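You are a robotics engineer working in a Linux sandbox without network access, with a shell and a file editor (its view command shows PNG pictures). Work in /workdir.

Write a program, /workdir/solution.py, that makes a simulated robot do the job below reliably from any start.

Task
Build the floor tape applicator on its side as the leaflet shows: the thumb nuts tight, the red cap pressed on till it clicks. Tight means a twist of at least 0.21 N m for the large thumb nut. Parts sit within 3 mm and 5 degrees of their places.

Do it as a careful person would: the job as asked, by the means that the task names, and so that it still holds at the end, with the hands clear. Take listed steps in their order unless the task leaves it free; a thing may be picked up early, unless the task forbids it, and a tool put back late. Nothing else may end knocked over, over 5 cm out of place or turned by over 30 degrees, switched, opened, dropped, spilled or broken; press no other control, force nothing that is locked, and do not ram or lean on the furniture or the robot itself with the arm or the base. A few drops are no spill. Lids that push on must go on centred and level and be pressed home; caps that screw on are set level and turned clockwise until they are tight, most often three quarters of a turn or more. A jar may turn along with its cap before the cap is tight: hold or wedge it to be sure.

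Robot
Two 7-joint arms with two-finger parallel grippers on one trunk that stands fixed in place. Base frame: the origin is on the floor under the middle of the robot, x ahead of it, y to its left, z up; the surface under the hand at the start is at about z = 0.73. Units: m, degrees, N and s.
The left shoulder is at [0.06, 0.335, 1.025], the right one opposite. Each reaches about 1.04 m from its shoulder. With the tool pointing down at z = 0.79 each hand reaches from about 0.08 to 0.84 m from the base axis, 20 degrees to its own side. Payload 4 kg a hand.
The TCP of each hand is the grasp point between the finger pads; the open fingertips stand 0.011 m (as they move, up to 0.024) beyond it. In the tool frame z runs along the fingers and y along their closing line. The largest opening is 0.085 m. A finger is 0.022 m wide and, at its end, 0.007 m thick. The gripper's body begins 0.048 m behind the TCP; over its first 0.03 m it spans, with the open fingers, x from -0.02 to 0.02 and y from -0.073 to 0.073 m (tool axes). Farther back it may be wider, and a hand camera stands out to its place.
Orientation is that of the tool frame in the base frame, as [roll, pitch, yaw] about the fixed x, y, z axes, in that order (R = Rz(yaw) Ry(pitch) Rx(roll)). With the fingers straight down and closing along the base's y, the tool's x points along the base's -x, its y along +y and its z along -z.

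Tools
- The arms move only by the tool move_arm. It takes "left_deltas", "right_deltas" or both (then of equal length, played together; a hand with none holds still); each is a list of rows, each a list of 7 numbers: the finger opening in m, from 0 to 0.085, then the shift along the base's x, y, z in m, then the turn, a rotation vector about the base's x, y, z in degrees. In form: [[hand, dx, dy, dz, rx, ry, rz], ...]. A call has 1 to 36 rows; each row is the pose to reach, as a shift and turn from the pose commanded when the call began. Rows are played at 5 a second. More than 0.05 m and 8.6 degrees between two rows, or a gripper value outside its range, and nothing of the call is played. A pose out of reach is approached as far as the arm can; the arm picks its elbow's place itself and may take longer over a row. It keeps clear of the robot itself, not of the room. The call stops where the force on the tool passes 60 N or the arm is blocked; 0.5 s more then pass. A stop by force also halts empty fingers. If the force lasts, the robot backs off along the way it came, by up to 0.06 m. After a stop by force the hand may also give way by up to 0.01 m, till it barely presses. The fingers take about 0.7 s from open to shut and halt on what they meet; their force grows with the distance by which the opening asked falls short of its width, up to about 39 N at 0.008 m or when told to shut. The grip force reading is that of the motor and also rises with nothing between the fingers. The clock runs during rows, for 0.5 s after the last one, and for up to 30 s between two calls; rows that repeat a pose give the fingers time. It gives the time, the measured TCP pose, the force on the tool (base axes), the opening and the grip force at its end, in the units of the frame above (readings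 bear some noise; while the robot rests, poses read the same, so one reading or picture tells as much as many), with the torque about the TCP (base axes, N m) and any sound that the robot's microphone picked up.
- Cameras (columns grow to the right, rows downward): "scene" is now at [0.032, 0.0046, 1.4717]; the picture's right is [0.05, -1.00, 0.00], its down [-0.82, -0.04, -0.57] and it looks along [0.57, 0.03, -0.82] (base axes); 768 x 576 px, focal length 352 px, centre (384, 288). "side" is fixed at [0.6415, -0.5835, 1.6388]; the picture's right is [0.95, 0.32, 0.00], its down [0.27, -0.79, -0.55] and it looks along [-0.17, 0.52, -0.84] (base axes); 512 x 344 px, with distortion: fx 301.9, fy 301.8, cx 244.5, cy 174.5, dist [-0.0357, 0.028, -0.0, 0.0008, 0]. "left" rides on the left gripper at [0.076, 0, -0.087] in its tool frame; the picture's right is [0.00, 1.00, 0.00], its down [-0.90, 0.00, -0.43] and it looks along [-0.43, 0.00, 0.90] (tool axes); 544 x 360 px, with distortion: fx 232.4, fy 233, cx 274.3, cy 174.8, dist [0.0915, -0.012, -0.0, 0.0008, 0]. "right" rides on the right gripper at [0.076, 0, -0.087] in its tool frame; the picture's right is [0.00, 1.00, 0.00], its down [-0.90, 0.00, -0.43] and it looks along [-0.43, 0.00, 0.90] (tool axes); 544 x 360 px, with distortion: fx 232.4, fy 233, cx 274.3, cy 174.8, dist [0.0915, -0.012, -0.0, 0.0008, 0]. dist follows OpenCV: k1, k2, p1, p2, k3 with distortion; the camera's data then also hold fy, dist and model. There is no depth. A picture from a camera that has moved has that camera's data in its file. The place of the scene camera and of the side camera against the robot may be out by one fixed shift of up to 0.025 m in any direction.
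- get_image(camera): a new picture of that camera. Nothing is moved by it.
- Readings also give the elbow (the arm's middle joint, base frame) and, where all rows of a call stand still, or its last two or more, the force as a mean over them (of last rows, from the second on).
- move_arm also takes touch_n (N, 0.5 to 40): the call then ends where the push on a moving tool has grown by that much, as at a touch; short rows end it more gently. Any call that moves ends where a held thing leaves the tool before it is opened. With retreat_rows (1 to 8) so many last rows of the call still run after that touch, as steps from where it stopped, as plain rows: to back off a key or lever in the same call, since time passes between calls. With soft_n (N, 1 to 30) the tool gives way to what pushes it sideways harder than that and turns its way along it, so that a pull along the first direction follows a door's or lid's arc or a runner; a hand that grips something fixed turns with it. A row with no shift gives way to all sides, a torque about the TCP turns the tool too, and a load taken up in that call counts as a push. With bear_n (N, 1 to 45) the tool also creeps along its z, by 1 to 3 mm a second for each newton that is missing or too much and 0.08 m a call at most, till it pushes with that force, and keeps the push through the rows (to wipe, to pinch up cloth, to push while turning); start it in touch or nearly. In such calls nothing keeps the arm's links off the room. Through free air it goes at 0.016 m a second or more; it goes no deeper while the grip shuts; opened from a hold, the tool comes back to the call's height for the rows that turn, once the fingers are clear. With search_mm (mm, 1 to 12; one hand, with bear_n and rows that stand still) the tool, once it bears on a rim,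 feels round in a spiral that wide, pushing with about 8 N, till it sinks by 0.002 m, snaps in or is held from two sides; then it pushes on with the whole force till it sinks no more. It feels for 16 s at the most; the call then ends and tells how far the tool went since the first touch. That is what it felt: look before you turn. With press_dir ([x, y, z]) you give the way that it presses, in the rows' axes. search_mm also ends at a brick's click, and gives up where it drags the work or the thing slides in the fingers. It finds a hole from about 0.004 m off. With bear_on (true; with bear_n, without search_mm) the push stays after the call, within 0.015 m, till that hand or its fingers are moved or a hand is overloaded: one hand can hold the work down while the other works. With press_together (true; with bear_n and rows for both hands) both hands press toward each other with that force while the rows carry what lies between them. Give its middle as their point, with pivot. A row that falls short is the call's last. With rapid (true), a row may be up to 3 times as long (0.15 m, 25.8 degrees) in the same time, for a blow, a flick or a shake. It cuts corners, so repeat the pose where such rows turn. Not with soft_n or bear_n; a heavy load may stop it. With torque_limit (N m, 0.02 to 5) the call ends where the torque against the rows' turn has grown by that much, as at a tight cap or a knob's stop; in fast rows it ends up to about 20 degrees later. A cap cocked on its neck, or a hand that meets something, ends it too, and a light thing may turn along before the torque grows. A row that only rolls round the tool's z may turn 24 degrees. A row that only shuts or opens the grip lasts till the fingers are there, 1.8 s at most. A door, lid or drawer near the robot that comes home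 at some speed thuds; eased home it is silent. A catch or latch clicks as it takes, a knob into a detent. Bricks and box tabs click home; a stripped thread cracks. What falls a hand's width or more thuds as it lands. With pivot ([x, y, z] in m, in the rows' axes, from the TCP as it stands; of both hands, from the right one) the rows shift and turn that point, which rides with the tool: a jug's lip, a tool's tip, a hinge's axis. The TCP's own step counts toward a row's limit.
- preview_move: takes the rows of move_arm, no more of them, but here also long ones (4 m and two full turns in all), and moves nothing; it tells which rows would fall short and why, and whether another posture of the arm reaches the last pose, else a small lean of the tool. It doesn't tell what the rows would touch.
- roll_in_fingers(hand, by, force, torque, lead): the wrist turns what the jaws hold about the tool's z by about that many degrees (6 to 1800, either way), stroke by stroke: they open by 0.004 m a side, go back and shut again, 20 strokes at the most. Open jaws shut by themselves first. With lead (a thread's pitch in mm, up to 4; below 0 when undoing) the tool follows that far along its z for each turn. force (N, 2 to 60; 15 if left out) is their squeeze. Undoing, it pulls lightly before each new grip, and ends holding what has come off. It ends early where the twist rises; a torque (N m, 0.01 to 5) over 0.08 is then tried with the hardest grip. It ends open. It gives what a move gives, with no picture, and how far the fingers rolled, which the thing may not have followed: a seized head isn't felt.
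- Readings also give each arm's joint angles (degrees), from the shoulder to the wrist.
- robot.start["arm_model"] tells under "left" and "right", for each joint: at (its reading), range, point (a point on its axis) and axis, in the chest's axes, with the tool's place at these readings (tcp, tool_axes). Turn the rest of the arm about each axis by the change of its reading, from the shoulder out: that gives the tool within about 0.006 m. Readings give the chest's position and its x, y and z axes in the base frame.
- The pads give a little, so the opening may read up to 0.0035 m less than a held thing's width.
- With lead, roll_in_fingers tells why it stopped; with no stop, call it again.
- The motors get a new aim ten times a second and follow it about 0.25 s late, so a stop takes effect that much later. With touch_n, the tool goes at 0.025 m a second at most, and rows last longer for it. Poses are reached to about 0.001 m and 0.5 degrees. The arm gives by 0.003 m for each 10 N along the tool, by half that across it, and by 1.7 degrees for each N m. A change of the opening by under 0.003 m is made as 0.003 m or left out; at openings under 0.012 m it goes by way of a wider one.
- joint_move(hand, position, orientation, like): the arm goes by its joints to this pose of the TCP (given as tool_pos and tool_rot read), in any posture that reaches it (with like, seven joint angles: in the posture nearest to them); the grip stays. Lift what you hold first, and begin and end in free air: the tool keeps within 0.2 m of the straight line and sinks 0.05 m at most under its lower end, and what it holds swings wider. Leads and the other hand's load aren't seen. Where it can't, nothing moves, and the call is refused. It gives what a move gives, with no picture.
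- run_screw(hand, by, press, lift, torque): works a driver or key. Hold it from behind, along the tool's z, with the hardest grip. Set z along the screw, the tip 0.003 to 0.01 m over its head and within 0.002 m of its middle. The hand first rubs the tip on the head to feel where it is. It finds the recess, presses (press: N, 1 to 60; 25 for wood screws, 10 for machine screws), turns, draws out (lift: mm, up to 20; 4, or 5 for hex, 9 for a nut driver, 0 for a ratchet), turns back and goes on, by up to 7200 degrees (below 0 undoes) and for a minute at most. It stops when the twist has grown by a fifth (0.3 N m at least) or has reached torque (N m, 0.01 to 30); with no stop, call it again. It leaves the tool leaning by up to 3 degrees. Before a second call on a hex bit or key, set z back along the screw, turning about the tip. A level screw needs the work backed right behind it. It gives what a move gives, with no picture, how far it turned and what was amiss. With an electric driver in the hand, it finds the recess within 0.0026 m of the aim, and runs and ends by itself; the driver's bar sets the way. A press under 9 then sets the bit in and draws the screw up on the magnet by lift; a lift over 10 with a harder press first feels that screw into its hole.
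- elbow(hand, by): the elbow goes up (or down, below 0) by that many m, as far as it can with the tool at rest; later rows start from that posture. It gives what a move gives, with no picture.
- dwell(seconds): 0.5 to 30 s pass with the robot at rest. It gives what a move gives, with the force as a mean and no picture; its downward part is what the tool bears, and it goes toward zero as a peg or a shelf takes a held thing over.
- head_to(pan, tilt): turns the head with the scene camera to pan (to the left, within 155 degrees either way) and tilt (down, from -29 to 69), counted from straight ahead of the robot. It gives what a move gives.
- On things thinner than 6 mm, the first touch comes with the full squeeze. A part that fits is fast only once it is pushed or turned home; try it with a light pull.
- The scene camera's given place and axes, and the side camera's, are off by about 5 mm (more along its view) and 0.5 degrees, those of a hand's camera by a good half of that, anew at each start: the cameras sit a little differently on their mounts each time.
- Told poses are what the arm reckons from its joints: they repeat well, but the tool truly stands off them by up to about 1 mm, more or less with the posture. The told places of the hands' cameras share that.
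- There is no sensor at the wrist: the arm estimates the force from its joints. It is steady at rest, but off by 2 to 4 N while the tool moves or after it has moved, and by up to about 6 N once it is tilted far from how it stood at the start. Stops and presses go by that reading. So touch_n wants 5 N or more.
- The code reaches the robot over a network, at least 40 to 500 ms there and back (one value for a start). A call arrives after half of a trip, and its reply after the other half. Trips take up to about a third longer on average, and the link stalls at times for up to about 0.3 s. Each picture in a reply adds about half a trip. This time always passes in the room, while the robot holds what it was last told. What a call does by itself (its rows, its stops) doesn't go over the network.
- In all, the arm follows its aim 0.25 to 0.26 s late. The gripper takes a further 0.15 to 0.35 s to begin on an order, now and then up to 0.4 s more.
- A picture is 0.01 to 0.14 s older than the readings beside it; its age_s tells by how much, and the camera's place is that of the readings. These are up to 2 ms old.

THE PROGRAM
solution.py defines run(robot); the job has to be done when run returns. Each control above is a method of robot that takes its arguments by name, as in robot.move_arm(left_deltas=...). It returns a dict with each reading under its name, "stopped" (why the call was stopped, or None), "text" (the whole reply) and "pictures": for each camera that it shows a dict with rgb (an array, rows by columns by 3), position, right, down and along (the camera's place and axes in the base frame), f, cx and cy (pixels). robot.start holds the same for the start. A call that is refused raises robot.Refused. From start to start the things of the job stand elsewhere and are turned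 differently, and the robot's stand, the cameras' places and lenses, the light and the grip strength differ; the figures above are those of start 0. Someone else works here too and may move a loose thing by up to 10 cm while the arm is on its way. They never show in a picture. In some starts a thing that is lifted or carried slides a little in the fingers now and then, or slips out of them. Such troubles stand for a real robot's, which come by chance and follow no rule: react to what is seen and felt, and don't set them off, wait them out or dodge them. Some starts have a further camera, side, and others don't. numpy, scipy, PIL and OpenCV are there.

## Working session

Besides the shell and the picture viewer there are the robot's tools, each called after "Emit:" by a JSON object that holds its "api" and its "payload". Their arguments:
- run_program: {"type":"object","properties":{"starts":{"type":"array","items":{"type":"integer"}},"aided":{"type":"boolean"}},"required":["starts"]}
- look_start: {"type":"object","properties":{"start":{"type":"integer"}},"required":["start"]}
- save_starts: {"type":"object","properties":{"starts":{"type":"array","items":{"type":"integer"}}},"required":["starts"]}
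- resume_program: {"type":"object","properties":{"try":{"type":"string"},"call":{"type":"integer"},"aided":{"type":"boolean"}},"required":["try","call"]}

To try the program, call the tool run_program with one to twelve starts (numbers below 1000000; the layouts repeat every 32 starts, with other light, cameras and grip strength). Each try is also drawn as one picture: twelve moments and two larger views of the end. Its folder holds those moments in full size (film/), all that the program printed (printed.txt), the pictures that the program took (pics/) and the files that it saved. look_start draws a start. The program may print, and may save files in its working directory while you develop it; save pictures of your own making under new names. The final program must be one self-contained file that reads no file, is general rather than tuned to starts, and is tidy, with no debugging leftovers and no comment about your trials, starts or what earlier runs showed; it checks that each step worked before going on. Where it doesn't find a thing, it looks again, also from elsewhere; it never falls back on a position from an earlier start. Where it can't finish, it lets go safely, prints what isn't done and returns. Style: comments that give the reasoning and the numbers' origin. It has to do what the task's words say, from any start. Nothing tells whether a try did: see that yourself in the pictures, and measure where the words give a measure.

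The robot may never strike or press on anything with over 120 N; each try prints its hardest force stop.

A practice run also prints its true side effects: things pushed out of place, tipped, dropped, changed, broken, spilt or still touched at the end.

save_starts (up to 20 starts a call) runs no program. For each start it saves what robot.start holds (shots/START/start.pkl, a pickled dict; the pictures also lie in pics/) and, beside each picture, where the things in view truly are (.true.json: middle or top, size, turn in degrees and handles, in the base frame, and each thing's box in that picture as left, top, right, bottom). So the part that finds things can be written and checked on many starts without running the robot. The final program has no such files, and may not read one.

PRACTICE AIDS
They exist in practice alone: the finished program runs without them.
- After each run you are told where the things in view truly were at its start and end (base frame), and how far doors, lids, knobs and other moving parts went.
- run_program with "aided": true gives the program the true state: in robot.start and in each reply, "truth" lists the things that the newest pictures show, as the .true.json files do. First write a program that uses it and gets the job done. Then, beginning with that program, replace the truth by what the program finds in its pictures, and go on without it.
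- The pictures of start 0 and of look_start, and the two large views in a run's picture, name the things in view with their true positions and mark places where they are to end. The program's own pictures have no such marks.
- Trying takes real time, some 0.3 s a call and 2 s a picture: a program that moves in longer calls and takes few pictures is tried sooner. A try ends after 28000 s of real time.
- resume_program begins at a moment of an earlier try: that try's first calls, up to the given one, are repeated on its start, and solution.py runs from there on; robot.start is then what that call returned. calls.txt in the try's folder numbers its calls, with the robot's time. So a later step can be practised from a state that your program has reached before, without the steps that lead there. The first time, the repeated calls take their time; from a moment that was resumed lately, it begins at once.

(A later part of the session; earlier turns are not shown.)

```bash
cd /workdir && cat src/d_view.py src/e_bench.py
```

```text
# ----------------------------------------------------------------------------------------------------------------------
# Pictures
# ----------------------------------------------------------------------------------------------------------------------

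# Means and spreads of (log brightness, log red/green, log blue/green) less the mat's, from close-ups in varied light.
# Counted from the mat, they hold whatever the camera's exposure and colour cast.
COLOURS = {"mat": [(-0.1, 0, 0), (0.25, 0.02, 0.018)], "wood": [(0.2, 0.26, -0.32), (0.4, 0.04, 0.07)],
           "orange": [(0, 0.68, -0.45), (0.5, 0.13, 0.22)], "red": [(-0.3, 1.1, -0.07), (0.35, 0.2, 0.09)],
           "yellow": [(0.1, 0.26, -1.0), (0.5, 0.07, 0.2)], "green": [(-0.6, -0.55, -0.45), (0.5, 0.13, 0.12)],
           "blue": [(-0.3, -0.35, 0.62), (0.6, 0.15, 0.15)], "white": [(0.7, 0.07, 0.01), (0.15, 0.03, 0.03)],
           "steel": [(0.4, 0.09, 0), (0.25, 0.035, 0.04)], "dark": [(-0.7, 0.07, 0.035), (0.5, 0.03, 0.035)],
           "brass": [(-0.3, 0.28, -0.7), (0.5, 0.1, 0.25)], "hole": [(-1.5, 0, 0), (0.25, 9, 9)]}


class Camera:
    """What is learnt about a camera: its mount's error (shift and turn in its own axes) and the mat's colour in it."""

    def __init__(self):
        self.mount, self.mat = np.zeros(6), None


class View:
    def __init__(self, picture, camera, hand=None):
        self.rgb, self.camera = np.asarray(picture["rgb"], np.float32), camera
        self.told_p = np.array(picture["position"], float)
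        self.told_R = Rotation.from_matrix(np.column_stack([picture[k] for k in ("right", "down", "along")])).as_matrix()
        self.focal = np.array([picture["f"], picture.get("fy", picture["f"])])
        self.centre = np.array([picture["cx"], picture["cy"]], float)
        self.dist = np.array(picture.get("dist", np.zeros(5)), float)
        self.remount()
        log = np.log(cv2.GaussianBlur(self.rgb, (0, 0), 0.6) + 4)
        self.tint, self.colours = log @ np.float32([[1 / 3, 1, 0], [1 / 3, -1, -1], [1 / 3, 0, 1]]), {}
        # Where the picture shows the room, and not its own border or the hand that carries the camera.
        self.free = np.zeros(self.rgb.shape[:2], np.uint8)
        self.free[3:-3, 3:-3] = 1
        if hand:
            p, R, gap = hand
            for low, high in gripper_boxes(gap)[:6]:
                corners = grid(*np.linspace(low - MM, high + MM, 4).T).reshape(-1, 3)
                for mirror in ([1, 1, 1], [1, -1, 1]):
                    self.blank(self.free, p + (corners * mirror) @ R.T)

    def remount(self):
        self.p = self.told_p + self.told_R @ self.camera.mount[:3]
        self.R = self.told_R @ Rotation.from_rotvec(self.camera.mount[3:]).as_matrix()

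    def project(self, points):
        q = (points - self.p) @ self.R
        x, y = np.moveaxis(q[..., :2] / np.maximum(q[..., 2:], 1e-3), -1, 0)
        k1, k2, p1, p2, k3 = self.dist
        r2 = np.minimum(x * x + y * y, 3.0)  # beyond the picture's corners the polynomial would fold back
        k = 1 + r2 * (k1 + r2 * (k2 + r2 * k3))
        x, y = np.clip(x, -9, 9), np.clip(y, -9, 9)
        return self.centre + self.focal * np.stack([x * k + 2 * p1 * x * y + p2 * (r2 + 2 * x * x),
                                                    y * k + 2 * p2 * x * y + p1 * (r2 + 2 * y * y)], -1)

    def blank(self, image, points):
        """Clears the image within the convex outline of the points."""
        cv2.fillConvexPoly(image, cv2.convexHull(np.round(self.project(points)).astype(np.int32)), 0)

    def pixel_size(self, point):
        return max((point - self.p) @ self.R[:, 2], 0.02) / self.focal[0]

    def colour(self, name):
        """From 0 to 1 for each pixel: how much more it looks like this colour than like the mat, the table or neither."""
        if self.camera.mat is None:
            # Till the mat is known only the frames can be told: their red is twice their green, the table's 1.3 times.
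            return ramp(self.tint[..., 1], 0.35, 0.55).astype(np.float32)
        if name not in self.colours:
            tint = np.maximum(self.tint - self.camera.mat, np.float32([-1.5, -9, -1.2]))  # in deep shade the grain rules
            far = {key: length((tint - np.float32(COLOURS[key][0])) / np.float32(COLOURS[key][1]))
                   for key in {name, "mat", "wood"}}
            own = far.pop(name)
            self.colours[name] = ramp(np.minimum(np.min(list(far.values()), 0), 3.5) - own, -0.5, 1).astype(np.float32)
            if name == "dark":  # black sides take on the tint of what is near them
                self.colours[name] = np.maximum(self.colours[name], self.colour("hole"))
        return self.colours[name]

    def unexplained(self, bodies):
        """The free part of the picture without what these bodies cover."""
        mask = self.free.copy()
        for body in bodies:
            if length(self.project(body.middle) - self.centre) < self.centre[0] * 1.3 + body.shape.reach / self.pixel_size(body.middle):
                for hull in body.shape.hulls:
                    self.blank(mask, body.point(hull))
        return mask


def sample(image, uv, how=cv2.INTER_LINEAR):
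    """The image's values at an array of pixel places; 0 outside it."""
    flat = uv.reshape(-1, 2).astype(np.float32)
    padded = np.vstack([flat, np.zeros((-len(flat) % 512 + 512, 2), np.float32)]).reshape(-1, 512, 2)
    return cv2.remap(image, padded, None, how).reshape(-1, *image.shape[2:])[:len(flat)].reshape(
        uv.shape[:-1] + image.shape[2:])


def match_edges(view, body, reach, others=()):
    """Looks for the strongest edge within so many pixels across each edge of the body that the view should show.

    Returns a row for each point that was looked for: the point, the pixel found for it (or NaN) and the edge's normal.
    """
    rows = body.edges(view.p)
    rows = rows[rows[:, 9] > (reach + 1.5) * view.pixel_size(body.middle)]  # a crease too near the outline would take it
    plate = body.shape in (BASE, FRAME)
    if plate:
        # A plate's upper outline is sharp, while shadow blurs its foot.
        rows = rows[np.isinf(rows[:, 9]) & ((rows[:, :3] - body.middle) @ body.axis > 0.49 * body.shape.height)]
    for other in others:
        # Others are taken a little thicker, to keep off their edges, but not so that they hide what lies on them.
        ahead = rows[:, :3] + 0.004 * unit(view.p - rows[:, :3])
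        rows = rows[~other.hides(ahead, view.p, 1.2 * MM)]
    uv = view.project(rows[:, :3])
    normal = unit(view.project(rows[:, :3] + 1e-4 * rows[:, 3:6]) - uv)[:, ::-1] * [1, -1]
    normal *= np.sign(((view.project(rows[:, :3] + 1e-4 * rows[:, 6:9]) - uv) * normal).sum(1))[:, None]
    shown = sample(view.free, uv[:, None] + np.array([-1.5, 1.5])[:, None] * normal[:, None], cv2.INTER_NEAREST).all(1)
    rows, uv, normal = rows[shown], uv[shown], normal[shown]
    if not len(rows):
        return np.zeros((0, 7))
    steps = np.arange(-reach - 2.5, reach + 2.6, 0.25)
    across = uv[:, None] + steps[:, None] * normal[:, None]
    slope = 4 * ndimage.gaussian_filter1d(sample(view.rgb, across, cv2.INTER_CUBIC), 2.5, axis=1, order=1)  # grey levels a pixel
    strength = slope @ [-1, 0.5, 0.5] / 2.5 if plate else length(slope)  # outward from a plate the red falls
    # Shadows make strong edges too. A true outline has the solid's colour inside it only, a true crease the lit face.
    credit = np.ones(strength.shape)
    for i, s in enumerate(body.shape.solids if not plate else ()):
        if s.colour:
            own = sample(view.colour(s.colour), across[rows[:, 10] == i])
            credit[rows[:, 10] == i] = 0.3 + np.maximum(np.roll(own, 6, 1) - np.roll(own, -6, 1), 0)
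    crease = np.isfinite(rows[:, 9]) & (np.cross(rows[:, 6:9], rows[:, 3:6])[:, 2] ** 2 > 0.5)
    credit[crease] = 0.3 + (slope[crease].sum(2) < 0)
    peaks = (strength >= np.roll(strength, 1, 1)) & (strength >= np.roll(strength, -1, 1))
    best = 10 + (peaks * strength * credit)[:, 10:-10].argmax(1)
    before, peak, after = (strength[np.arange(len(best)), best + i] for i in (-1, 0, 1))
    found = (peak > 4) & (peak >= before) & (peak >= after)  # the grain makes slopes of 1 to 3
    offset = steps[best] + 0.125 * (before - after) / np.minimum(before - 2 * peak + after, -1e-6)
    return np.column_stack([rows[:, :3], uv + np.where(found, offset, np.nan)[:, None] * normal, normal])


def edge_errors(views, bodies, reach, others=()):
    """Matches the edges of bodies that move as one. Returns a function that gives the errors in pixels for any place of
    the first body, and the number of points looked for."""
    matches = [np.vstack([match_edges(view, body, reach, [o for o in (*bodies, *others) if o is not body])
                          for body in bodies]) for view in views]
    wanted = sum(map(len, matches))
    matches = [rows[np.isfinite(rows[:, 3])] for rows in matches]

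    def errors(moved):
        return np.concatenate([((view.project(moved.point(bodies[0].local(rows[:, :3]))) - rows[:, 3:5]) * rows[:, 5:]).sum(1)
                               for view, rows in zip(views, matches)])

    return errors, wanted


def fit(views, body, slack, reaches=(4, 2.5, 1.5), others=(), axes=EYE, about=None, riders=()):
    """Moves a body, with the riders that are given in its own axes, until their edges lie on those in the views.

    slack: how far it may be expected to shift along (mm) and turn about (degrees) the given axes; 0 holds it fixed.
    Returns the body and the share of the edge points that lie within 0.7 px of an edge in the picture.
    """
    slack = np.array(slack, float)
    loose = slack > 0
    prior = 1 / slack[loose] ** 2

    def place(x):
        change = np.zeros(6)
        change[loose] = x
        return body.moved(axes @ change[:3] * MM, turn(axes @ change[3:]), about)

    x = np.zeros(loose.sum())
    for reach in reaches:
        errors_at, wanted = edge_errors(views, [place(x), *map(place(x).carry, riders)], reach, others)
        for _ in range(3):
            # Gauss-Newton steps with Cauchy weights, so that stray edges count little.
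            errors = errors_at(place(x))
            slopes = np.column_stack([(errors_at(place(x + d)) - errors) / 0.05 for d in 0.05 * np.eye(len(x))])
            weights = 1 / (1 + (errors / (0.3 * reach)) ** 2)
            x = x - np.linalg.solve(slopes.T @ (weights[:, None] * slopes) + np.diag(prior),
                                    slopes.T @ (weights * errors) + prior * x)
    return place(x), (abs(errors) < 0.7).sum() / max(wanted, 20)


def overhead(views, colour, cells, others=()):
    """A colour's mean over the views at a grid of points, nearer views counting more; 0 where none sees the point."""
    total, weight = 0.0, 0.01
    for view in views:
        uv = view.project(cells)
        seen = sample(view.unexplained(others), uv, cv2.INTER_NEAREST) / length(cells - view.p) ** 3
        total, weight = total + seen * sample(view.colour(colour), uv), weight + seen
    return (total / weight).astype(np.float32)


CELL = 0.002


def cells_round(p, reach):
    """A level grid round a point, reaching so far along x and y."""
    return grid(*(np.arange(c - r, c + r, CELL) for c, r in zip(p, np.broadcast_to(reach, 2))), [p[2]])[:, :, 0]


def match_plan(image, cells, model, colour, yaws, count=1):
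    """Slides and turns a body, as it looks from above in this colour, over an overhead image of that colour.

    Returns the best places as (body, score): the image's mean where the body has the colour less its mean round that.
    """
    points = model.point(model.shape.skin[:, :3])[model.lit(colour)] - model.middle
    half = int(model.shape.reach / CELL) + 6
    best, best_yaw = np.full(image.shape, -1.0), np.zeros(image.shape)
    for yaw in yaws:
        plan = np.zeros((2 * half + 1,) * 2, bool)
        plan[tuple(np.round(half + (points @ spin(yaw).T)[:, :2] / CELL).astype(int).T)] = True
        plan = ndimage.binary_closing(plan, np.ones((3, 3)), 1 + (model.shape.reach > 0.03))
        band = ndimage.binary_dilation(plan, iterations=4) & ~plan
        score = cv2.filter2D(image, -1, plan / plan.sum() - band / band.sum(), borderType=cv2.BORDER_CONSTANT)
        best_yaw[score > best] = yaw
        best = np.maximum(best, score)
    best[best < ndimage.maximum_filter(best, 9)] = 0
    return [(model.moved(at_height(cells.reshape(-1, 3)[i] - model.middle, 0), spin(best_yaw.flat[i])), best.flat[i])
            for i in np.argsort(-best, None)[:count]]


def calibrate(camera, views, base):
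    """Fits the camera's mount and the base frame's place together to the frame's outline in all the views."""
    def place(x):
        camera.mount = np.append(x[4:7] * MM, np.radians(x[7:]))
        for view in views:
            view.remount()
        return base.moved(x[:3] * MM, spin(x[3]))

    x = np.zeros(10)
    for reach in (12, 8, 5, 3, 2, 2):
        errors_at, wanted = edge_errors(views, [place(x)], reach)
        result = least_squares(lambda x: np.append(errors_at(place(x)), x / 50), x, loss="soft_l1", f_scale=0.4)
        x = result.x
    return place(x), (abs(result.fun) < 0.7).sum() / max(wanted, 100)


def likeness(views, masks, body, shifts=np.zeros((1, 3))):
    """For each shift of the body, how well the views' colours agree with it, from 0 to 1: the share of its skin that
    shows its colour, less the share of a band round its outline that does so too."""
    skin = body.shape.skin[::1 + len(body.shape.skin) // 500]
    points, normals = body.point(skin[:, :3]), skin[:, 3:6] @ body.R.T
    colours = body.shape.colours[skin[:, 6].astype(int)]
    # Steel and white plastic show their colour only where they face the lamps; elsewhere they take the mat's.
    telling = colours.astype(bool) & (~np.isin(colours, ("steel", "white")) | (normals[:, 2] > 0.6))
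    sums = {}

    def add(key, view, mask, points, weights, image):
        uv = view.project(points + shifts[:, None])
        weights = weights * sample(mask, uv, cv2.INTER_NEAREST) / (view.pixel_size(body.middle) / MM) ** 2
        sums[key] = sums.get(key, 0) + np.array([(weights * sample(image, uv)).sum(1), weights.sum(1)])

    for view, mask in zip(views, masks):
        facing = (unit(view.p - points) * normals).sum(1)
        shown = telling & (facing > 0.3) & ~body.hides(points, view.p)
        for colour in set(colours[shown]):
            pick = shown & (colours == colour)
            add(colour, view, mask, points[pick], facing[pick], view.colour(colour))
        edges = body.edges(view.p)[::2]
        sight = unit(edges[:, :3] - view.p)
        outward = unit(edges[:, 6:9] - sight * (edges[:, 6:9] * sight).sum(1, keepdims=True))
        band = edges[:, :3] + (2 * view.pixel_size(body.middle) + 1.5 * MM) * outward
        add("band", view, mask, band[~body.hides(band + 0.3 * unit(band - view.p), view.p, MM)], 1.0,
            view.colour(body.shape.solids[0].colour))
    band = sums.pop("band", np.zeros(2))
    # The root lets a small telling patch, such as a bore, count beside a large one; the 0.3 asks for some evidence.
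    weights = [np.sqrt(seen) for _, seen in sums.values()]
    shares = [good / (seen + 1e-9) for good, seen in sums.values()]
    return sum(w * s for w, s in zip(weights, shares)) / (sum(weights) + 0.3) - band[0] / (band[1] + 1) + 0 * shifts[:, 0]


# ----------------------------------------------------------------------------------------------------------------------
# What is on the table
# ----------------------------------------------------------------------------------------------------------------------

MAT_THICKNESS = 0.010
LEAFLET_HEIGHT, LEAFLET_LEAN = 300, 30  # an A3 sheet, in mm, that leans back by so many degrees
SUPPORT = 0.008  # the washers and the side frame are laid out on supports of this height
# The tilts at which a part can come to rest: upright, on its side, upside down. Large and plain ones come first, so
# that they are accounted for when the small ones are looked for.
RESTS = {FRAME: (0,), TAPE: (0, 90), HUB: (0, 75, 155, 180), PRESSURE: (0, 90), HANDLE: (0, 90, -90),
         DISC: (0, 155, 180), WHEEL: (0, 90), GUIDE: (0, 90), CAP: (0, 90, 180), WASHER: (0,), NUT: (0, 90),
         SPACER: (0, 90)}
FOUND = 0.75  # parts score 0.85 to 1.9, stray shadows and edges about 0.6
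ALIKE_BOTH_WAYS_UP = (TAPE, PRESSURE, WHEEL, GUIDE, NUT, WASHER, SPACER)


def find_base(views, cells):
    """The base frame, on a mat at the cells' height: of the two orange frames, the one with a lug at L."""
    model, top = Body(BASE, cells[0, 0]), cells + BASE.height * UP
    image = overhead(views, "orange", top)
    for base, score in match_plan(image, cells, model, "orange", range(0, 360, 3), 8):
        lug = length(top - base.point(np.append(STUDS["L"][:2], 12) * MM)) < 0.008
        if score > 0.33 and lug.any() and image[lug].mean() > 0.5:
            return base
    return None


def largest_patch(mask, cells):
    labels = ndimage.label(ndimage.binary_opening(mask, iterations=3))[0]
    return cells[labels == 1 + np.bincount(labels.ravel(), minlength=2)[1:].argmax()]


def rectangle_round(points):
    centre, size, angle = cv2.minAreaRect(np.float32(points[:, :2]))
    return np.append(centre, 0), spin(angle), (np.array(size) + CELL) / 2


def beyond(rectangle, points):
    centre, axes, half = rectangle
    return (abs((points - centre) @ axes)[..., :2] - half).max(-1)


class Bench:
    """The mat, the leaflet, the rig (the base frame with the parts that are on it) and the loose parts."""

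    def __init__(self, base):
        self.base, self.mounted, self.loose = base, [], []
        self.mat_z = base.p[2]
        self.mat = self.table = self.bare = None
        self.leaflet, self.doubted = [], []

    def rig(self):
        studs = [Body(shape, self.base.p, self.base.R) for shape in STUD_SHAPES.values()]
        return [self.base, *studs, *map(self.base.carry, self.mounted)]

    def bodies(self, but=None):
        return self.rig() + self.leaflet + [body for body in self.loose if body is not but]

    def learn_mat_colour(self, views):
        """The mat's colour in a camera: the median over the ground round the base frame, most of which is bare."""
        ground = cells_round(at_height(self.base.middle, self.mat_z), (0.1, 0.2))[::3, ::3]
        views[0].camera.mat = np.median(np.vstack([
            sample(view.tint, view.project(ground))[sample(view.unexplained(self.rig()), view.project(ground)) > 0]
            for view in views]), 0)

    def whole_table(self):
        return cells_round(at_height(self.base.middle, self.mat_z), (0.36, 0.66))

    def map_table(self, views):
        cells = self.whole_table()
        bare = overhead(views, "mat", cells) > 0.5
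        self.mat = rectangle_round(largest_patch(bare, cells))
        self.bare = cells, ndimage.distance_transform_edt(bare) * CELL
        cells = cells - MAT_THICKNESS * UP
        self.table = rectangle_round(largest_patch((overhead(views, "wood", cells) > 0.4) | (beyond(self.mat, cells) < 0.01), cells))
        # The leaflet is the large white patch behind the rig. Seen from the front, that patch begins at its foot: the
        # side of its outline that shows the most length toward the robot.
        white = (overhead(views, "white", cells) > 0.5) & (beyond(self.mat, cells) > -0.06) & (cells[..., 0] > self.base.middle[0])
        patch = largest_patch(ndimage.binary_closing(white, iterations=2), cells)
        if len(patch) * CELL ** 2 > 0.008:
            corners = cv2.approxPolyDP(cv2.convexHull(np.float32(patch[:, :2])), 0.004, True)[:, 0]
            sides = np.roll(corners, -1, 0) - corners
            i = sides[:, 1].argmin()
            half = length(sides[i]) / 2 / MM + 8
            sheet = Shape("leaflet", solid(None, 1, 0, LEAFLET_HEIGHT, (0, -half), (0, half)), step=10)
            self.leaflet = [Body(sheet, at_height(corners[i] + sides[i] / 2, cells[0, 0, 2]),
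                                 spin(heading(sides[i]) + 90) @ turn([0, LEAFLET_LEAN, 0]))]

    def floor(self, points, margin=0.0):
        return self.mat_z - MAT_THICKNESS * (beyond(self.mat, points) > margin)

    def clear_of_leaflet(self, points):
        """Whether points are on the table and neither behind the leaflet nor at its very foot."""
        clear = beyond(self.table, points) < -0.005
        for sheet in self.leaflet:
            q = (points - sheet.p) @ sheet.R
            clear &= (q[..., 0] < -0.008) | (abs(q[..., 1]) > sheet.shape.solids[0].b[1] + 0.02)
        return clear

    def settled(self, body, lift=0.0):
        """The body as it comes to rest at its place: level, or tipped over the mat's edge where that lowers it most."""
        def rested(body):
            points = body.point(body.shape.rims[:, :3])
            return body.moved((lift + (self.floor(points) - points[:, 2]).max()) * UP)

        tilt = angle_between(body.axis, UP)
        rest = min(np.abs(RESTS[body.shape] + (180,) * (body.shape in ALIKE_BOTH_WAYS_UP)), key=lambda r: abs(r - tilt))
        body = body.moved(0, turn(unit(np.cross(UP, body.axis)) * (rest - tilt)))
        if not 0 < beyond(self.mat, body.middle) < body.shape.reach:
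            return rested(body)
        edge = np.cross(UP, unit(beyond(self.mat, body.middle + MM * EYE) - beyond(self.mat, body.middle)))
        return min((rested(body.moved(0, turn(edge * angle))) for angle in range(0, 42, 2)), key=lambda b: b.middle[2])

    @staticmethod
    def best_views(views, body, others, count=4):
        """The views that show most of the body, from near and through the middle of the lens, with their masks."""
        def worth(view):
            shown = sample(view.free, view.project(body.point(body.shape.rims[:, :3])), cv2.INTER_NEAREST).mean()
            return (shown > 0.4) * shown ** 2 / length(view.p - body.middle)

        views = [view for view in sorted(views, key=worth, reverse=True)[:count] if worth(view) > 0]
        return views, [view.unexplained(others) for view in views]

    def measure(self, body, views, others):
        """Fits a loose part to the views. Returns it with a score from 0 to 2, for its colours and its edges."""
        views, masks = self.best_views(views, body, others)
        if not views:
            return body, 0.0
        # Shadows beside a dark part can look more like it than a slightly missed guess, so several guesses are tried.
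        steps = np.arange(-1, 1.01, 1 / round(2.4 + 60 * body.shape.reach)) * (0.006 + 0.15 * body.shape.reach)
        shifts = grid(steps, steps, [0.0]).reshape(-1, 3)
        scores = (likeness(views, masks, body, shifts) - length(shifts)).reshape(len(steps), -1)
        peaks = np.flatnonzero((scores == ndimage.maximum_filter(scores, 3)) & (scores > scores.max() - 0.12))
        guesses = list(shifts[peaks[np.argsort(-scores.flat[peaks])[:2]]])
        guesses += [np.zeros(3)] * int(length(np.array(guesses)).min() > 0.002)
        others = [other for other in others if length(other.middle - body.middle) < 0.12 + other.shape.reach]
        twist = 5 * (body.shape in (HANDLE, FRAME))
        fits = []
        for guess in map(body.moved, guesses):
            # Height and tilt are what pictures from above tell least well, so a plain rest on the floor is preferred.
            free, edges = fit(views, guess, (5, 5, 4, 8, 8, twist), others=others, axes=guess.R)
            fits.append((free, edges - 0.15))
            for lift in (0, SUPPORT)[:1 + (body.shape in (WASHER, FRAME))]:
                rest = self.settled(free if twist else guess, lift)
                fits.append(fit(views, rest, (5, 5, 0, 0, 0, 8 * (twist or abs(rest.axis[2]) < 0.95)), others=others))
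        return max(((body, edges + likeness(views, masks, body)[0]) for body, edges in fits), key=lambda f: f[1])

    def find(self, shape, views, cells, others):
        """The best match for a part within the cells, other than the known bodies, and its score."""
        best = (None, 0.0)
        for tilt in RESTS[shape]:
            colour = "white" if shape is WHEEL and tilt == 0 else shape.solids[0].colour
            lift = SUPPORT * (shape in (WASHER, FRAME))
            model = Body(shape, self.mat_z * UP, turn([tilt, 0, 0]))
            heights = model.point(shape.skin[:, :3])[:, 2]
            top = cells + UP * (self.floor(cells) - cells[..., 2] + lift + heights[model.lit(colour)].mean() - heights.min())[..., None]
            image = overhead(views, colour, top, others)
            yaws = range(0, 360, 3 if shape is FRAME else 15 if shape is HANDLE or tilt % 180 else 360)
            places = match_plan(image, cells, model, colour, yaws, 12)
            for guess, _ in [(b, s) for b, s in places if s > max(0.12, 0.5 * places[0][1]) and self.clear_of_leaflet(at_height(b.middle, self.mat_z))][:4]:
                for flip in (0, 180)[:1 + (shape not in ALIKE_BOTH_WAYS_UP and len(yaws) == 24)]:
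                    body, score = self.measure(self.settled(guess.moved(0, spin(flip)), lift), views, others)
                    if score - 0.1 * (tilt != 0) > best[1]:
                        best = body, score - 0.1 * (tilt != 0)
        return best

    def refresh(self, views, near, reach):
        """Measures the loose parts within reach of a point anew. One that isn't where it was is looked for within the
        10 cm that it may have been moved, and forgotten if it isn't there either."""
        gone = []
        for body in [body for body in self.loose if length(body.middle - near) < reach + body.shape.reach]:
            others = self.bodies(but=body)
            shown, masks = self.best_views(views, body, others)
            uv = [view.project(body.point(body.shape.skin[:, :3])) for view in shown]
            if any(sample(mask, where, cv2.INTER_NEAREST).mean() > 0.5 for mask, where in zip(masks, uv)):
                self.loose.remove(body)
                again, score = self.measure(body, views, others)
                (self.loose if score > FOUND else gone).append(again if score > FOUND else body)
        for body in sorted(gone, key=lambda body: list(RESTS).index(body.shape)):
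            self.add_found(body.shape, views, cells_round(body.middle, 0.12 + body.shape.reach))

    def add_found(self, shape, views, cells):
        body, score = self.find(shape, views, cells, self.bodies() + self.doubted)
        if score > FOUND:
            self.loose.append(body)
        return score > FOUND

    def track(self, views, others=()):
        """Measures the rig anew: it stands loose on the mat and may have been nudged or moved."""
        others = [*others, *(body for body in self.loose if length(body.middle - self.base.middle) < 0.25)]
        riders = [Body(shape, np.zeros(3)) for shape in STUD_SHAPES.values()]
        others += map(self.base.carry, riders)
        riders = [body for body in self.mounted if body.shape not in (TAPE, NUT, CAP, SPACER)]
        others += [self.base.carry(body) for body in self.mounted if body not in riders]
        base = Body(BASE, at_height(self.base.p, self.mat_z), self.base.R)
        base, score = fit(views, base, (4, 4, 0.3, 0, 0, 2), (6, 3, 1.5), others, riders=riders)
        if score < 0.45:
            top = base.carry(next((body for body in riders if body.shape is FRAME), Body(BASE, np.zeros(3))))
            cells = cells_round(top.middle + top.shape.height / 2 * UP, 0.25)
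            image = overhead(views, "orange", cells, [body for body in self.loose if body.shape is FRAME])
            guess = match_plan(image, cells, top, "orange", range(-45, 46, 2))[0][0]
            base, score = fit(views, Body(BASE, at_height(guess.p, self.mat_z), guess.R), (6, 6, 0.3, 0, 0, 3),
                              (8, 5, 3, 1.5), riders=riders)
        if score < 0.45:
            raise Trouble("the base frame can't be made out")
        self.base = base
        return score
```

```bash
cd /workdir && cat src/f_plan.py dev.py; cat build.sh stop.py mkres.py exp6.py ll.sh lc.sh
```

```text
# ----------------------------------------------------------------------------------------------------------------------
# Choosing a grip
# ----------------------------------------------------------------------------------------------------------------------

# In mm and the part's axes: the point midway between the pads, how far the fingertips reach past it, the width there,
# the heights between which the pads find hold, the height that the fingers must keep above, and the hand's yaw.
Grip = namedtuple("Grip", "point depth width low high ledge yaw", defaults=(-999, 0))
GRIPS = {
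    DISC: [Grip((0, 0, 13), 7, 21, 4, 20, 5.5)],
    GUIDE: [Grip((0, 0, 61), 12, 22, 0, 74)],
    WHEEL: [Grip((0, 0, 8), 6, 58, 3, 13)],
    TAPE: [Grip((0, 46, 45), 4.5, 19.7, 0, 50)],  # by its wall, as the roll is wider than the hand opens
    SPACER: [Grip((0, 0, 31), 10, 18, 0, 42)],
    HUB: [Grip((0, 0, 42), 6, 22.6, 34, 49, 35.5)],
    PRESSURE: [Grip((0, 0, 52), 11, 50, 11, 63)],
    HANDLE: [Grip((25, 0, 61), 12, 28, 0, 74, yaw=yaw) for yaw in (0, 180)],  # as near its weight as the flats allow
    # Between the rollers and between the sticks that it lies on.
    FRAME: [Grip((*uv, 4), 8, 28.4, 0, 8, yaw=yaw + back) for *uv, yaw in ((62, -1.4, -1.3), (50, 97.1, -2.7))
            for back in (0, 180)],
    WASHER: [Grip((0, 0, 1), 4, 22, 0, 2)],
    NUT: [Grip((0, 0, 8), 6, 29, 2, 14)],
    CAP: [Grip((0, 0, 9), 6, 20, 0, 15)]}
PITCHES = (0, -12, 12, -24, 24, -36, -48, -60, 36, 125, -140)  # the last two turn over a part that stands on its head
OVER_ALL = 0.135  # above the mat: clear of the longest stud with a nut on its end
PLAY = 0.006  # between each open finger and the part: four times what the pictures may err by
# part: as the bench knows it; body: the same, turned to suit the hand; held: the part in tool axes.
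Plan = namedtuple("Plan", "cost arm grip pitch part body held goal")


def hand_for(body, held):
    """The hand's pose that brings the held part to where the body is."""
    R = body.R @ held.R.T
    return body.p - R @ held.p, R


def in_hand(body, p, R):
    return Body(body.shape, (body.p - p) @ R, R.T @ body.R)


def from_hand(held, p, R):
    return Body(held.shape, p + R @ held.p, R @ held.R)


def hand_corners(p, R, opening):
    corners = np.vstack([grid(*box.T).reshape(-1, 3) for box in gripper_boxes(opening)])
    return p + np.vstack([corners, corners * [1, -1, 1]]) @ R.T


def lookalikes(body, flips=True):
    """The body in all turns that make no difference to it, beginning with its y level."""
    if body.shape in (HANDLE, FRAME):
        return [body]
    level = heading(np.cross(UP, body.axis) @ body.R) - 90
    ways = [EYE, turn([0, 180, 0])][:1 + (flips and body.shape in ALIKE_BOTH_WAYS_UP)]
    bodies = [body.moved(0, body.R @ spin(level) @ way @ spin(yaw) @ body.R.T) for way in ways for yaw in range(0, 360, 15)]
    return [body for body in bodies if len(ways) == 1 or body.axis[2] > -0.5]


def points_near(bodies, p, reach=0.3):
    points = np.vstack([np.zeros((0, 3))] + [body.surface() for body in bodies])
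    return points[length((points - p)[:, :2]) < reach]


class Planner:
    """Rates poses of the hand. Costs are about 1 for a thing worth avoiding and infinite for what can't be done."""

    def __init__(self, bench):
        self.bench = bench

    def floor_gap(self, p, R, width):
        corners = hand_corners(p, R, width)
        return (corners[:, 2] - self.bench.floor(corners, 0.003)).min()

    def ease(self, arm, p, R):
        """The cost of a pose to the arm. The wrist stays over the table, as a wall may stand beside it, and off the
        place where the other hand rests."""
        strain, wrist, table = arm.strain(p, R), p - HAND * R[:, 2], self.bench.table
        other = arm.rest_pose()[0] * [1, -1, 1]
        if (strain > 1 or beyond(table, np.array([table[0][0], wrist[1], 0])) > -0.07
                or min(length((p - other)[:2]), length((wrist - other)[:2])) < 0.25):
            return np.inf
        return 2 * strain ** 2 + 0.5 * strain

    @staticmethod
    def room(points, p, R, opening):
        """The cost of what stands near the hand on its way down."""
        points = points[length(nearest_on(points, p, p - HAND * R[:, 2]) - points) < 0.13]
        gap = min(clearance(points, p + height * UP, R, opening) for height in (0, 0.015, 0.035))
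        return np.inf if gap < 0.0015 else 2 * ramp(gap, 0.014, 0.0015) ** 2

    def hold(self, part, grip, pitch):
        """The part in tool axes for this grip, with the hand raised off the floor, and the cost of a shallow hold."""
        width, R = grip.width * MM, part.R @ tool_axes(grip.yaw, pitch)
        p = part.point(np.array(grip.point) * MM) - (fingertip(width) - grip.depth * MM) * R[:, 2]
        p = p + max(0, grip.ledge * MM - part.local(hand_corners(p, R, width))[:, 2].min()) * part.axis
        rise = UP - R[2, 1] * R[:, 1]  # sliding along the pads keeps the part between them
        margin = 0.0002 if part.shape is WASHER and self.bench.floor(part.p) > part.p[2] - 0.003 else 0.0015
        p = p + max(0, margin - self.floor_gap(p, R, width)) * rise / rise[2]
        line = (part.point(np.linspace((*grip.point[:2], grip.low), (*grip.point[:2], grip.high), 40) * MM) - p) @ R
        height = grip.high - grip.low
        touching = height * ((abs(line[:, 0]) < 0.009) & (abs(line[:, 2] - fingertip(width) + 0.0185) < 0.0185)).mean()
        return in_hand(part, p, R), np.inf if touching < min(4, 0.6 * height) else 2 * (1 - min(touching / min(height, 11), 1))

    def taking(self, arm, part, grip, pitch, points, refused):
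        """The cheapest way to take the part at this pitch: (cost, the part as turned for it, the part in tool axes)."""
        best = (np.inf, None, None)
        for body in lookalikes(part):
            R = body.R @ tool_axes(grip.yaw, pitch)
            if R[2, 2] > -0.3 or abs(R[2, 1]) > 0.3:
                continue
            held, cost = self.hold(body, grip, pitch)
            p = hand_for(body, held)[0]
            cost += self.ease(arm, p, R) + 2 * abs(R[2, 1]) + abs(arm.unwound(p, R) - arm.yaw) / 1000
            cost += sum(1.5 * ramp(abs(R[:, 1] @ axes[:, 1]), 0.7, 0.95) for place, axes in refused if length(place - p) < 0.02)
            if cost < best[0]:
                cost += self.room(points, p, R, grip.width * MM + 2 * PLAY)
                best = min(best, (cost, body, held), key=lambda way: way[0])
        return best

    def release_height(self, goal, held, width):
        """How far above the goal the hand has to let go: the stud must keep off the palm, the fingertips off what lies
        under the part."""
        stack = [body for body in self.bench.rig() if self.under(body, goal)]
        points, (p, R), height = points_near(stack, goal.p, 0.12), hand_for(goal, held), 0.0
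        while height < 0.06:
            gap = min(self.floor_gap(p + height * UP, R, width), *(clearance(points, p + height * UP, R, opening)
                                                                   for opening in (width, width + 0.008)))
            if gap > 0.0008:
                break
            height += 0.0015 - gap
        return height

    @staticmethod
    def under(body, goal):
        return body.shape in (BASE, FRAME) or length((body.middle - goal.p)[:2]) < 0.003

    def placing(self, arm, held, width, goals, part=None):
        """The cheapest of the goals for a part that is held so: (cost, goal). Goals come with costs of their own."""
        best = (np.inf, None)
        for own, place in goals:
            points = points_near([body for body in self.bench.bodies(but=part) if not self.under(body, place)], place.p)
            inward = unit(at_height(self.bench.base.middle - place.p, 0))
            for goal in lookalikes(place, flips=False):
                p, R = hand_for(goal, held)
                # With the camera toward the rig's middle, the picture shows most of it.
                cost = own + 0.15 * (1 - R[:, 0] @ inward) + abs(arm.unwound(p, R) - arm.yaw) / 1000
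                stud = goal.p[2] - self.bench.mat_z > 0.011 and abs(goal.axis[2]) > 0.99
                cost += max(self.ease(arm, p, R), self.ease(arm, p + stud * (self.bench.mat_z + OVER_ALL - goal.p[2]) * UP, R))
                if cost < best[0] and R[2, 2] < -0.3 and abs(R[2, 1]) < 0.3:
                    drop = self.release_height(goal, held, width)
                    cost += self.room(points, p + drop * UP, R, width + 0.008)
                    cost += np.inf if drop > (0.042 if stud and goal.shape in (DISC, WHEEL) else 0.012) else drop / 0.08
                    best = min(best, (cost, goal), key=lambda way: way[0])
        return best

    def plan(self, arms, parts, goals, refused):
        """The cheapest way for one of the arms to bring one of the parts to one of the goals."""
        best = Plan(np.inf, *[None] * 7)
        for pitch in PITCHES:
            for part in parts:
                points = points_near(self.bench.bodies(but=part), part.middle)
                for arm in arms:
                    for grip in GRIPS[part.shape]:
                        cost = abs(pitch) % 120 / 40 + 0.2 * arm.parked + 0.3 * length(part.middle - arm.shoulder)
                        if cost > best.cost or (pitch and part.shape is TAPE):
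                            continue
                        take, body, held = self.taking(arm, part, grip, pitch, points, refused)
                        if cost + take < best.cost:
                            place, goal = self.placing(arm, held, grip.width * MM, goals, part)
                            if cost + take + place < best.cost:
                                best = Plan(cost + take + place, arm, grip, pitch, part, body, held, goal)
        return best

    def spare_places(self, shape, part=None):
        """Goals on bare mat near the rig, where a part can be stood up or left for the other hand. A part on its head
        has to go by way of its side."""
        bench = self.bench
        cells, bare = (array[::8, ::8] for array in bench.bare)
        points = points_near(bench.bodies(but=part), bench.base.middle, 0.6)[::4, :2]
        free = np.minimum(bare + 0.015, cKDTree(points).query(cells[..., :2])[0]) - shape.reach
        cost = np.where(free > 0.02, 2 * ramp(free, 0.07, 0.02) + 3 * length((cells - bench.base.middle)[..., :2]), np.inf)
        goals = []
        for _ in range(3):
            spot = cells.reshape(-1, 3)[cost.argmin()]
            if np.isfinite(cost.min()):
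                ways = [(0, spin(yaw)) for yaw in range(0, 360, 360 if shape not in (HANDLE, FRAME) else 45)]
                if part is not None and part.axis[2] < -0.5 and shape not in ALIKE_BOTH_WAYS_UP:
                    ways += [(1, spin(yaw) @ turn([0, 90, 0])) for yaw in range(0, 360, 45)]
                goals += [(own, bench.settled(Body(shape, spot - R @ shape.middle, R))) for own, R in ways]
            cost[length(cells - spot) < 0.1] = np.inf
        return goals

# ---- dev hooks ----
import pickle, time as _t
np.set_printoptions(precision=1, suppress=True, linewidth=200)
_LOG = open('log.txt', 'w'); _SHOTS = []; _N = [0]
def dlog(*a): print(*a, file=_LOG, flush=True)
class _Robot:
    def __init__(s, r): s.r = r; s.start = r.start; s.Refused = r.Refused
    def __getattr__(s, name):
        def f(**k):
            r = getattr(s.r, name)(**k); _N[0] += 1
            if name == 'get_image':
                s.pic = r
                if k['camera'] == 'scene': _SHOTS.append(dict(n=_N[0], cam='scene', pic=r['pictures']['scene'], truth=r.get('truth')))
                return r
            h = k.get('hand') or ('left' if 'left_deltas' in k else 'right')
            g = {a: b for a, b in k.items() if not a.endswith('deltas') and a not in ('hand', 'like', 'orientation', 'position')}
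            extra = [l for l in r['text'].split('\n') if not l.startswith(('left', 'right', 'time', 'chest', 'head', 'stopped', 'hardest', 'stops so'))]
            dlog(f"[{_N[0]}] t{r['time']} {h[0]} {name[:4]}", np.array(r[h + '_tool_pos']) * 1e3, np.round(r[h + '_tool_rot']).astype(int), 'F', np.array(r[h + '_wrist_force']), 'Tz', r[h + '_wrist_torque'][2], 'g', round(r[h + '_finger_gap'] * 1e3, 1), r[h + '_grip_force'], 'J', np.round(r[h + '_joint angles']).astype(int)[[2, 6]], 'Ey', round(r[h + '_elbow'][1], 2), g or '', (r['stopped'] or '')[:70], extra or '')
            return r
        return f
_look = Arm.look
def _dlook(self):
    v = _look(self); r = self.robot.pic
    _SHOTS.append(dict(n=_N[0], cam=self.name, pic=r['pictures'][self.name], truth=r.get('truth'), hand=(self.p, self.R, float(self.read('finger_gap'))), mount=self.camera.mount.copy()))
    v.n = _N[0]; dlog(f'[{_N[0]}] look {self.name}')
    return v
Arm.look = _dlook
def _desc(b): return 'None' if b is None else f"{b.shape.name} {np.round(b.middle*1e3,1)} ax{np.round(b.axis,2).tolist()}"
def _truth(name, p):
    T=[t for t in (_SHOTS and _SHOTS[-1]['truth'] or []) if name.split()[-1] in t['name']]
    if not T: return ''
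    t=min(T,key=lambda t:length(np.array(t['centre'])-p)); return f"err {np.round((p-t['centre'])*1e3,1)} T{t['tilt']} y{t['yaw']}"
def _wrap(cls, name, after):
    f=getattr(cls,name)
    def g(self,*a,**k):
        t0=_t.process_time(); r=f(self,*a,**k); dlog('   #',name,after(self,a,r),f'({_t.process_time()-t0:.1f}s)'); return r
    setattr(cls,name,g)
def _note(**k): _SHOTS[-1].setdefault('notes',[]).append(k)
def _pack(b): return (b.shape.name,b.p,b.R)
_wrap(Bench,'add_found',lambda s,a,r:(a[0].name,r and _desc(s.loose[-1])))
def _tr(s,a,r):
    _note(track=[_pack(b) for b in s.rig()],others=[_pack(b) for b in (a[1] if len(a)>1 else [])])
    return f"{np.round(s.base.p*1e3,1)} {heading(s.base.R[:,0]):.2f} q{r:.2f} "+_truth('chassis',s.base.point([0.0737,0.0593,0.056]))
_wrap(Bench,'track',_tr)
def _mh(s,a,r):
    b=s.part_in_hand(); _note(held=_pack(b))
    T=[t for t in (_SHOTS[-1]['truth'] or []) if b.shape.name.split()[-1] in t['name']]
    tv=T and np.round((min((np.array(t['centre']) for t in T),key=lambda c:length(c-b.middle))-s.arm.p)@s.arm.R*1e3-s._m0*1e3,0)
    return f"slid{tv} q{r:.2f} {np.round(s.held.p*1e3,1)} ax{np.round(s.held.axis,3).tolist()} "+_truth(b.shape.name,b.middle)
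_wrap(Job,'measure_held',_mh)
_wrap(Job,'choose',lambda s,a,r:f"{_desc(r[0].part)} {r[0].arm.name} pitch {r[0].pitch} cost {r[0].cost:.2f} direct {r[1]} "+_truth(r[0].part.shape.name,r[0].part.middle))
_wrap(Job,'take',lambda s,a,r:setattr(s,'_m0',s.held.middle) or f"held {np.round(s.held.p*1e3,1)} ax{np.round(s.held.axis,3).tolist()}")
_wrap(Job,'look_at_seat',lambda s,a,r:r and (_note(held=_pack(s.bench.base.carry(r))),np.round((r.p-seat_of(a[0]).p)*1e3,1),_truth(r.shape.name,s.bench.base.carry(r).middle))[1:])
_wrap(Job,'on_stud',lambda s,a,r:round(r[1],2))
_wrap(Job,'twist',lambda s,a,r:r)
_wrap(Job,'calibrate',lambda s,a,r:(np.round(s.bench.base.p*1e3,1),np.round(a[0].camera.mount*[1e3,1e3,1e3,57.3,57.3,57.3],1)))
_do=Job.do
def _ddo(self,n,step):
    dlog(f'=== {n} {step.shape.name} {step.stud} call {_N[0]} t{self.arm.reply["time"]}')
    _STATE[_N[0]]=dict(n=n,base=_pack(self.bench.base),mounted=[_pack(b) for b in self.bench.mounted],loose=[_pack(b) for b in self.bench.loose],mat_z=self.bench.mat_z,arm=self.arm.name,
        cams=[(a.camera.mount,a.camera.mat,a.p,a.R,a.yaw,a.opening,a.parked) for a in self.arms],geo=(self.bench.mat,self.bench.table,self.bench.bare if not _STATE else None),leaf=[(b.shape.solids[0].b[1],b.p,b.R) for b in self.bench.leaflet])
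    _do(self,n,step)
    if n==globals().get('STOP_AFTER'): raise Lost('dev stop')
Job.do=_ddo; _STATE={}
_print=print
def print(*a,**k):
    _print(*a,**k)
    if 'file' not in k: dlog('!!!',*a)
_run = run
def run(robot):
    try: _run(_Robot(robot))
    finally: pickle.dump(_SHOTS, open('shots.pkl', 'wb')); pickle.dump(_STATE, open('state.pkl', 'wb'))
cd /workdir; cat src/[a-g]_*.py > final.py; cat final.py dev.py $1 > solution.py; python3 -c "import solution" && rm -f log.txt
STOP_AFTER=4
# usage: mkres.py RUN STEP [STOP_AFTER]  -> res.py ; prints the call to resume from
import sys,pickle,base64,zlib
run,n=sys.argv[1],int(sys.argv[2])
S=pickle.load(open(f'runs/{run}/state.pkl','rb'))
call,st=[(c,s) for c,s in S.items() if s['n']==n][0]
bare=[s['geo'][2] for s in S.values() if s['geo'][2] is not None][0]
st['geo']=(*st['geo'][:2],bare); call-=1
b=base64.b64encode(zlib.compress(pickle.dumps(st))).decode()
open('res.py','w').write(f'''
import base64,zlib
_ST=pickle.loads(zlib.decompress(base64.b64decode("{b}"))); _N[0]={call}
{"STOP_AFTER="+sys.argv[3] if len(sys.argv)>3 else ""}
_SH={{s.name:s for s in (BASE,*RESTS)}}
def _un(t): return Body(_SH[t[0]],t[1],t[2])
def _restore(self):
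    st=_ST; b=self.bench=Bench(_un(st['base'])); self.planner=Planner(b); b.mat_z=st['mat_z']
    b.mounted=[_un(t) for t in st['mounted']]; b.loose=[_un(t) for t in st['loose']]; b.mat,b.table,b.bare=st['geo']
    b.leaflet=[Body(Shape("leaflet", solid(None, 1, 0, LEAFLET_HEIGHT, (0, -h*1e3), (0, h*1e3)), step=10),p,R) for h,p,R in st['leaf']]
    for a,c in zip(self.arms,st['cams']): a.camera.mount,a.camera.mat,a.p,a.R,a.yaw,a.opening,a.parked=c
    self.arm=self.arms[st['arm']!='left']
Arm.unfold=lambda s:None; Job.find_rig=_restore; Job.survey=lambda s:None
_d2=Job.do
Job.do=lambda s,n,step:_d2(s,n,step) if n>=_ST['n'] else None
''')
print('resume from call',call)
def _exp(self,n,step):
    step=STEPS[10]; b=self.bench
    part=min([x for x in b.loose if x.shape is WASHER],key=lambda x:x.p[1]); arm=self.arms[1]
    def tr(tag):
        arm.look(); T=min([t for t in _SHOTS[-1]['truth'] if 'washer' in t['name']],key=lambda t:length(np.array(t['centre'])-arm.p)); dlog('   >>',tag,T['centre'],T['tilt']); return np.array(T['centre'])
    plan=self.planner.plan([arm],[part],self.planner.spare_places(WASHER,part),[])
    self.travel(arm,*hand_for(plan.body,plan.held),0.05); self.take(plan,arm.look(),[]); self.set_down(plan.goal)
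    R=arm.R
    for tipz,op,cl in [(t,o,c) for t in (0.3,-0.5,-1.2) for o,c in ((26,21),(26,18),(26,0),(32,20))]*1:
        dlog('== variant',tipz,op,cl)
        c=tr('before'); p=at_height(c,b.mat_z+tipz*MM+fingertip(0.022))
        arm.go(p+0.015*UP,R,op*MM); arm.go(p,step=0.003)
        try:
            arm.grip(cl*MM); arm.go(p+0.015*UP,step=0.004); tr('lifted')
            if arm.read('finger_gap')>0.015 and cl>0: arm.grip(0); tr('squeezed')
            arm.go(p+0.001*UP,step=0.004)
        except Trouble as t: dlog('trouble',t)
        arm.grip(0.03); arm.go(p+0.03*UP)
    raise Lost('exp')
_do3=Job.do
def _pick(self,n,step):
    k=self.robot.start['left_tool_pos']
    return (_exp if length(np.array(k)-_K)<0.002 else _do3)(self,n,step)
Job.do=_pick
_K=np.array( [0.4566, 0.0551, 1.0068] )
# ll.sh RUN [from-step to-step] : compact log
awk -v a=${2:-0} -v b=${3:-99} '/^===/{n=$2} n>=a&&n<=b' runs/$1/log.txt | grep -v "\] look" | sed -E 's/ J \[[^]]*\] Ey [-0-9.]+//; s/ \([0-9.]+s\)$//; s/ move / /; s/\[ +/[/g; s/  +/ /g; s/-?180 0 //; s/ax\[0.0, 0.0, 1.0\]//' | cut -c1-190
# only the notes, stops and troubles
./ll.sh $1 $2 $3 | grep -v "^\[.*Tz [-0-9.]* g [0-9.]* [0-9.]* \({[^}]*} \)\?$" | sed -E 's/stopped in row ([0-9]+) \((left|right) hand\): the /STOP\1 /' | cut -c1-${4:-150}
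```

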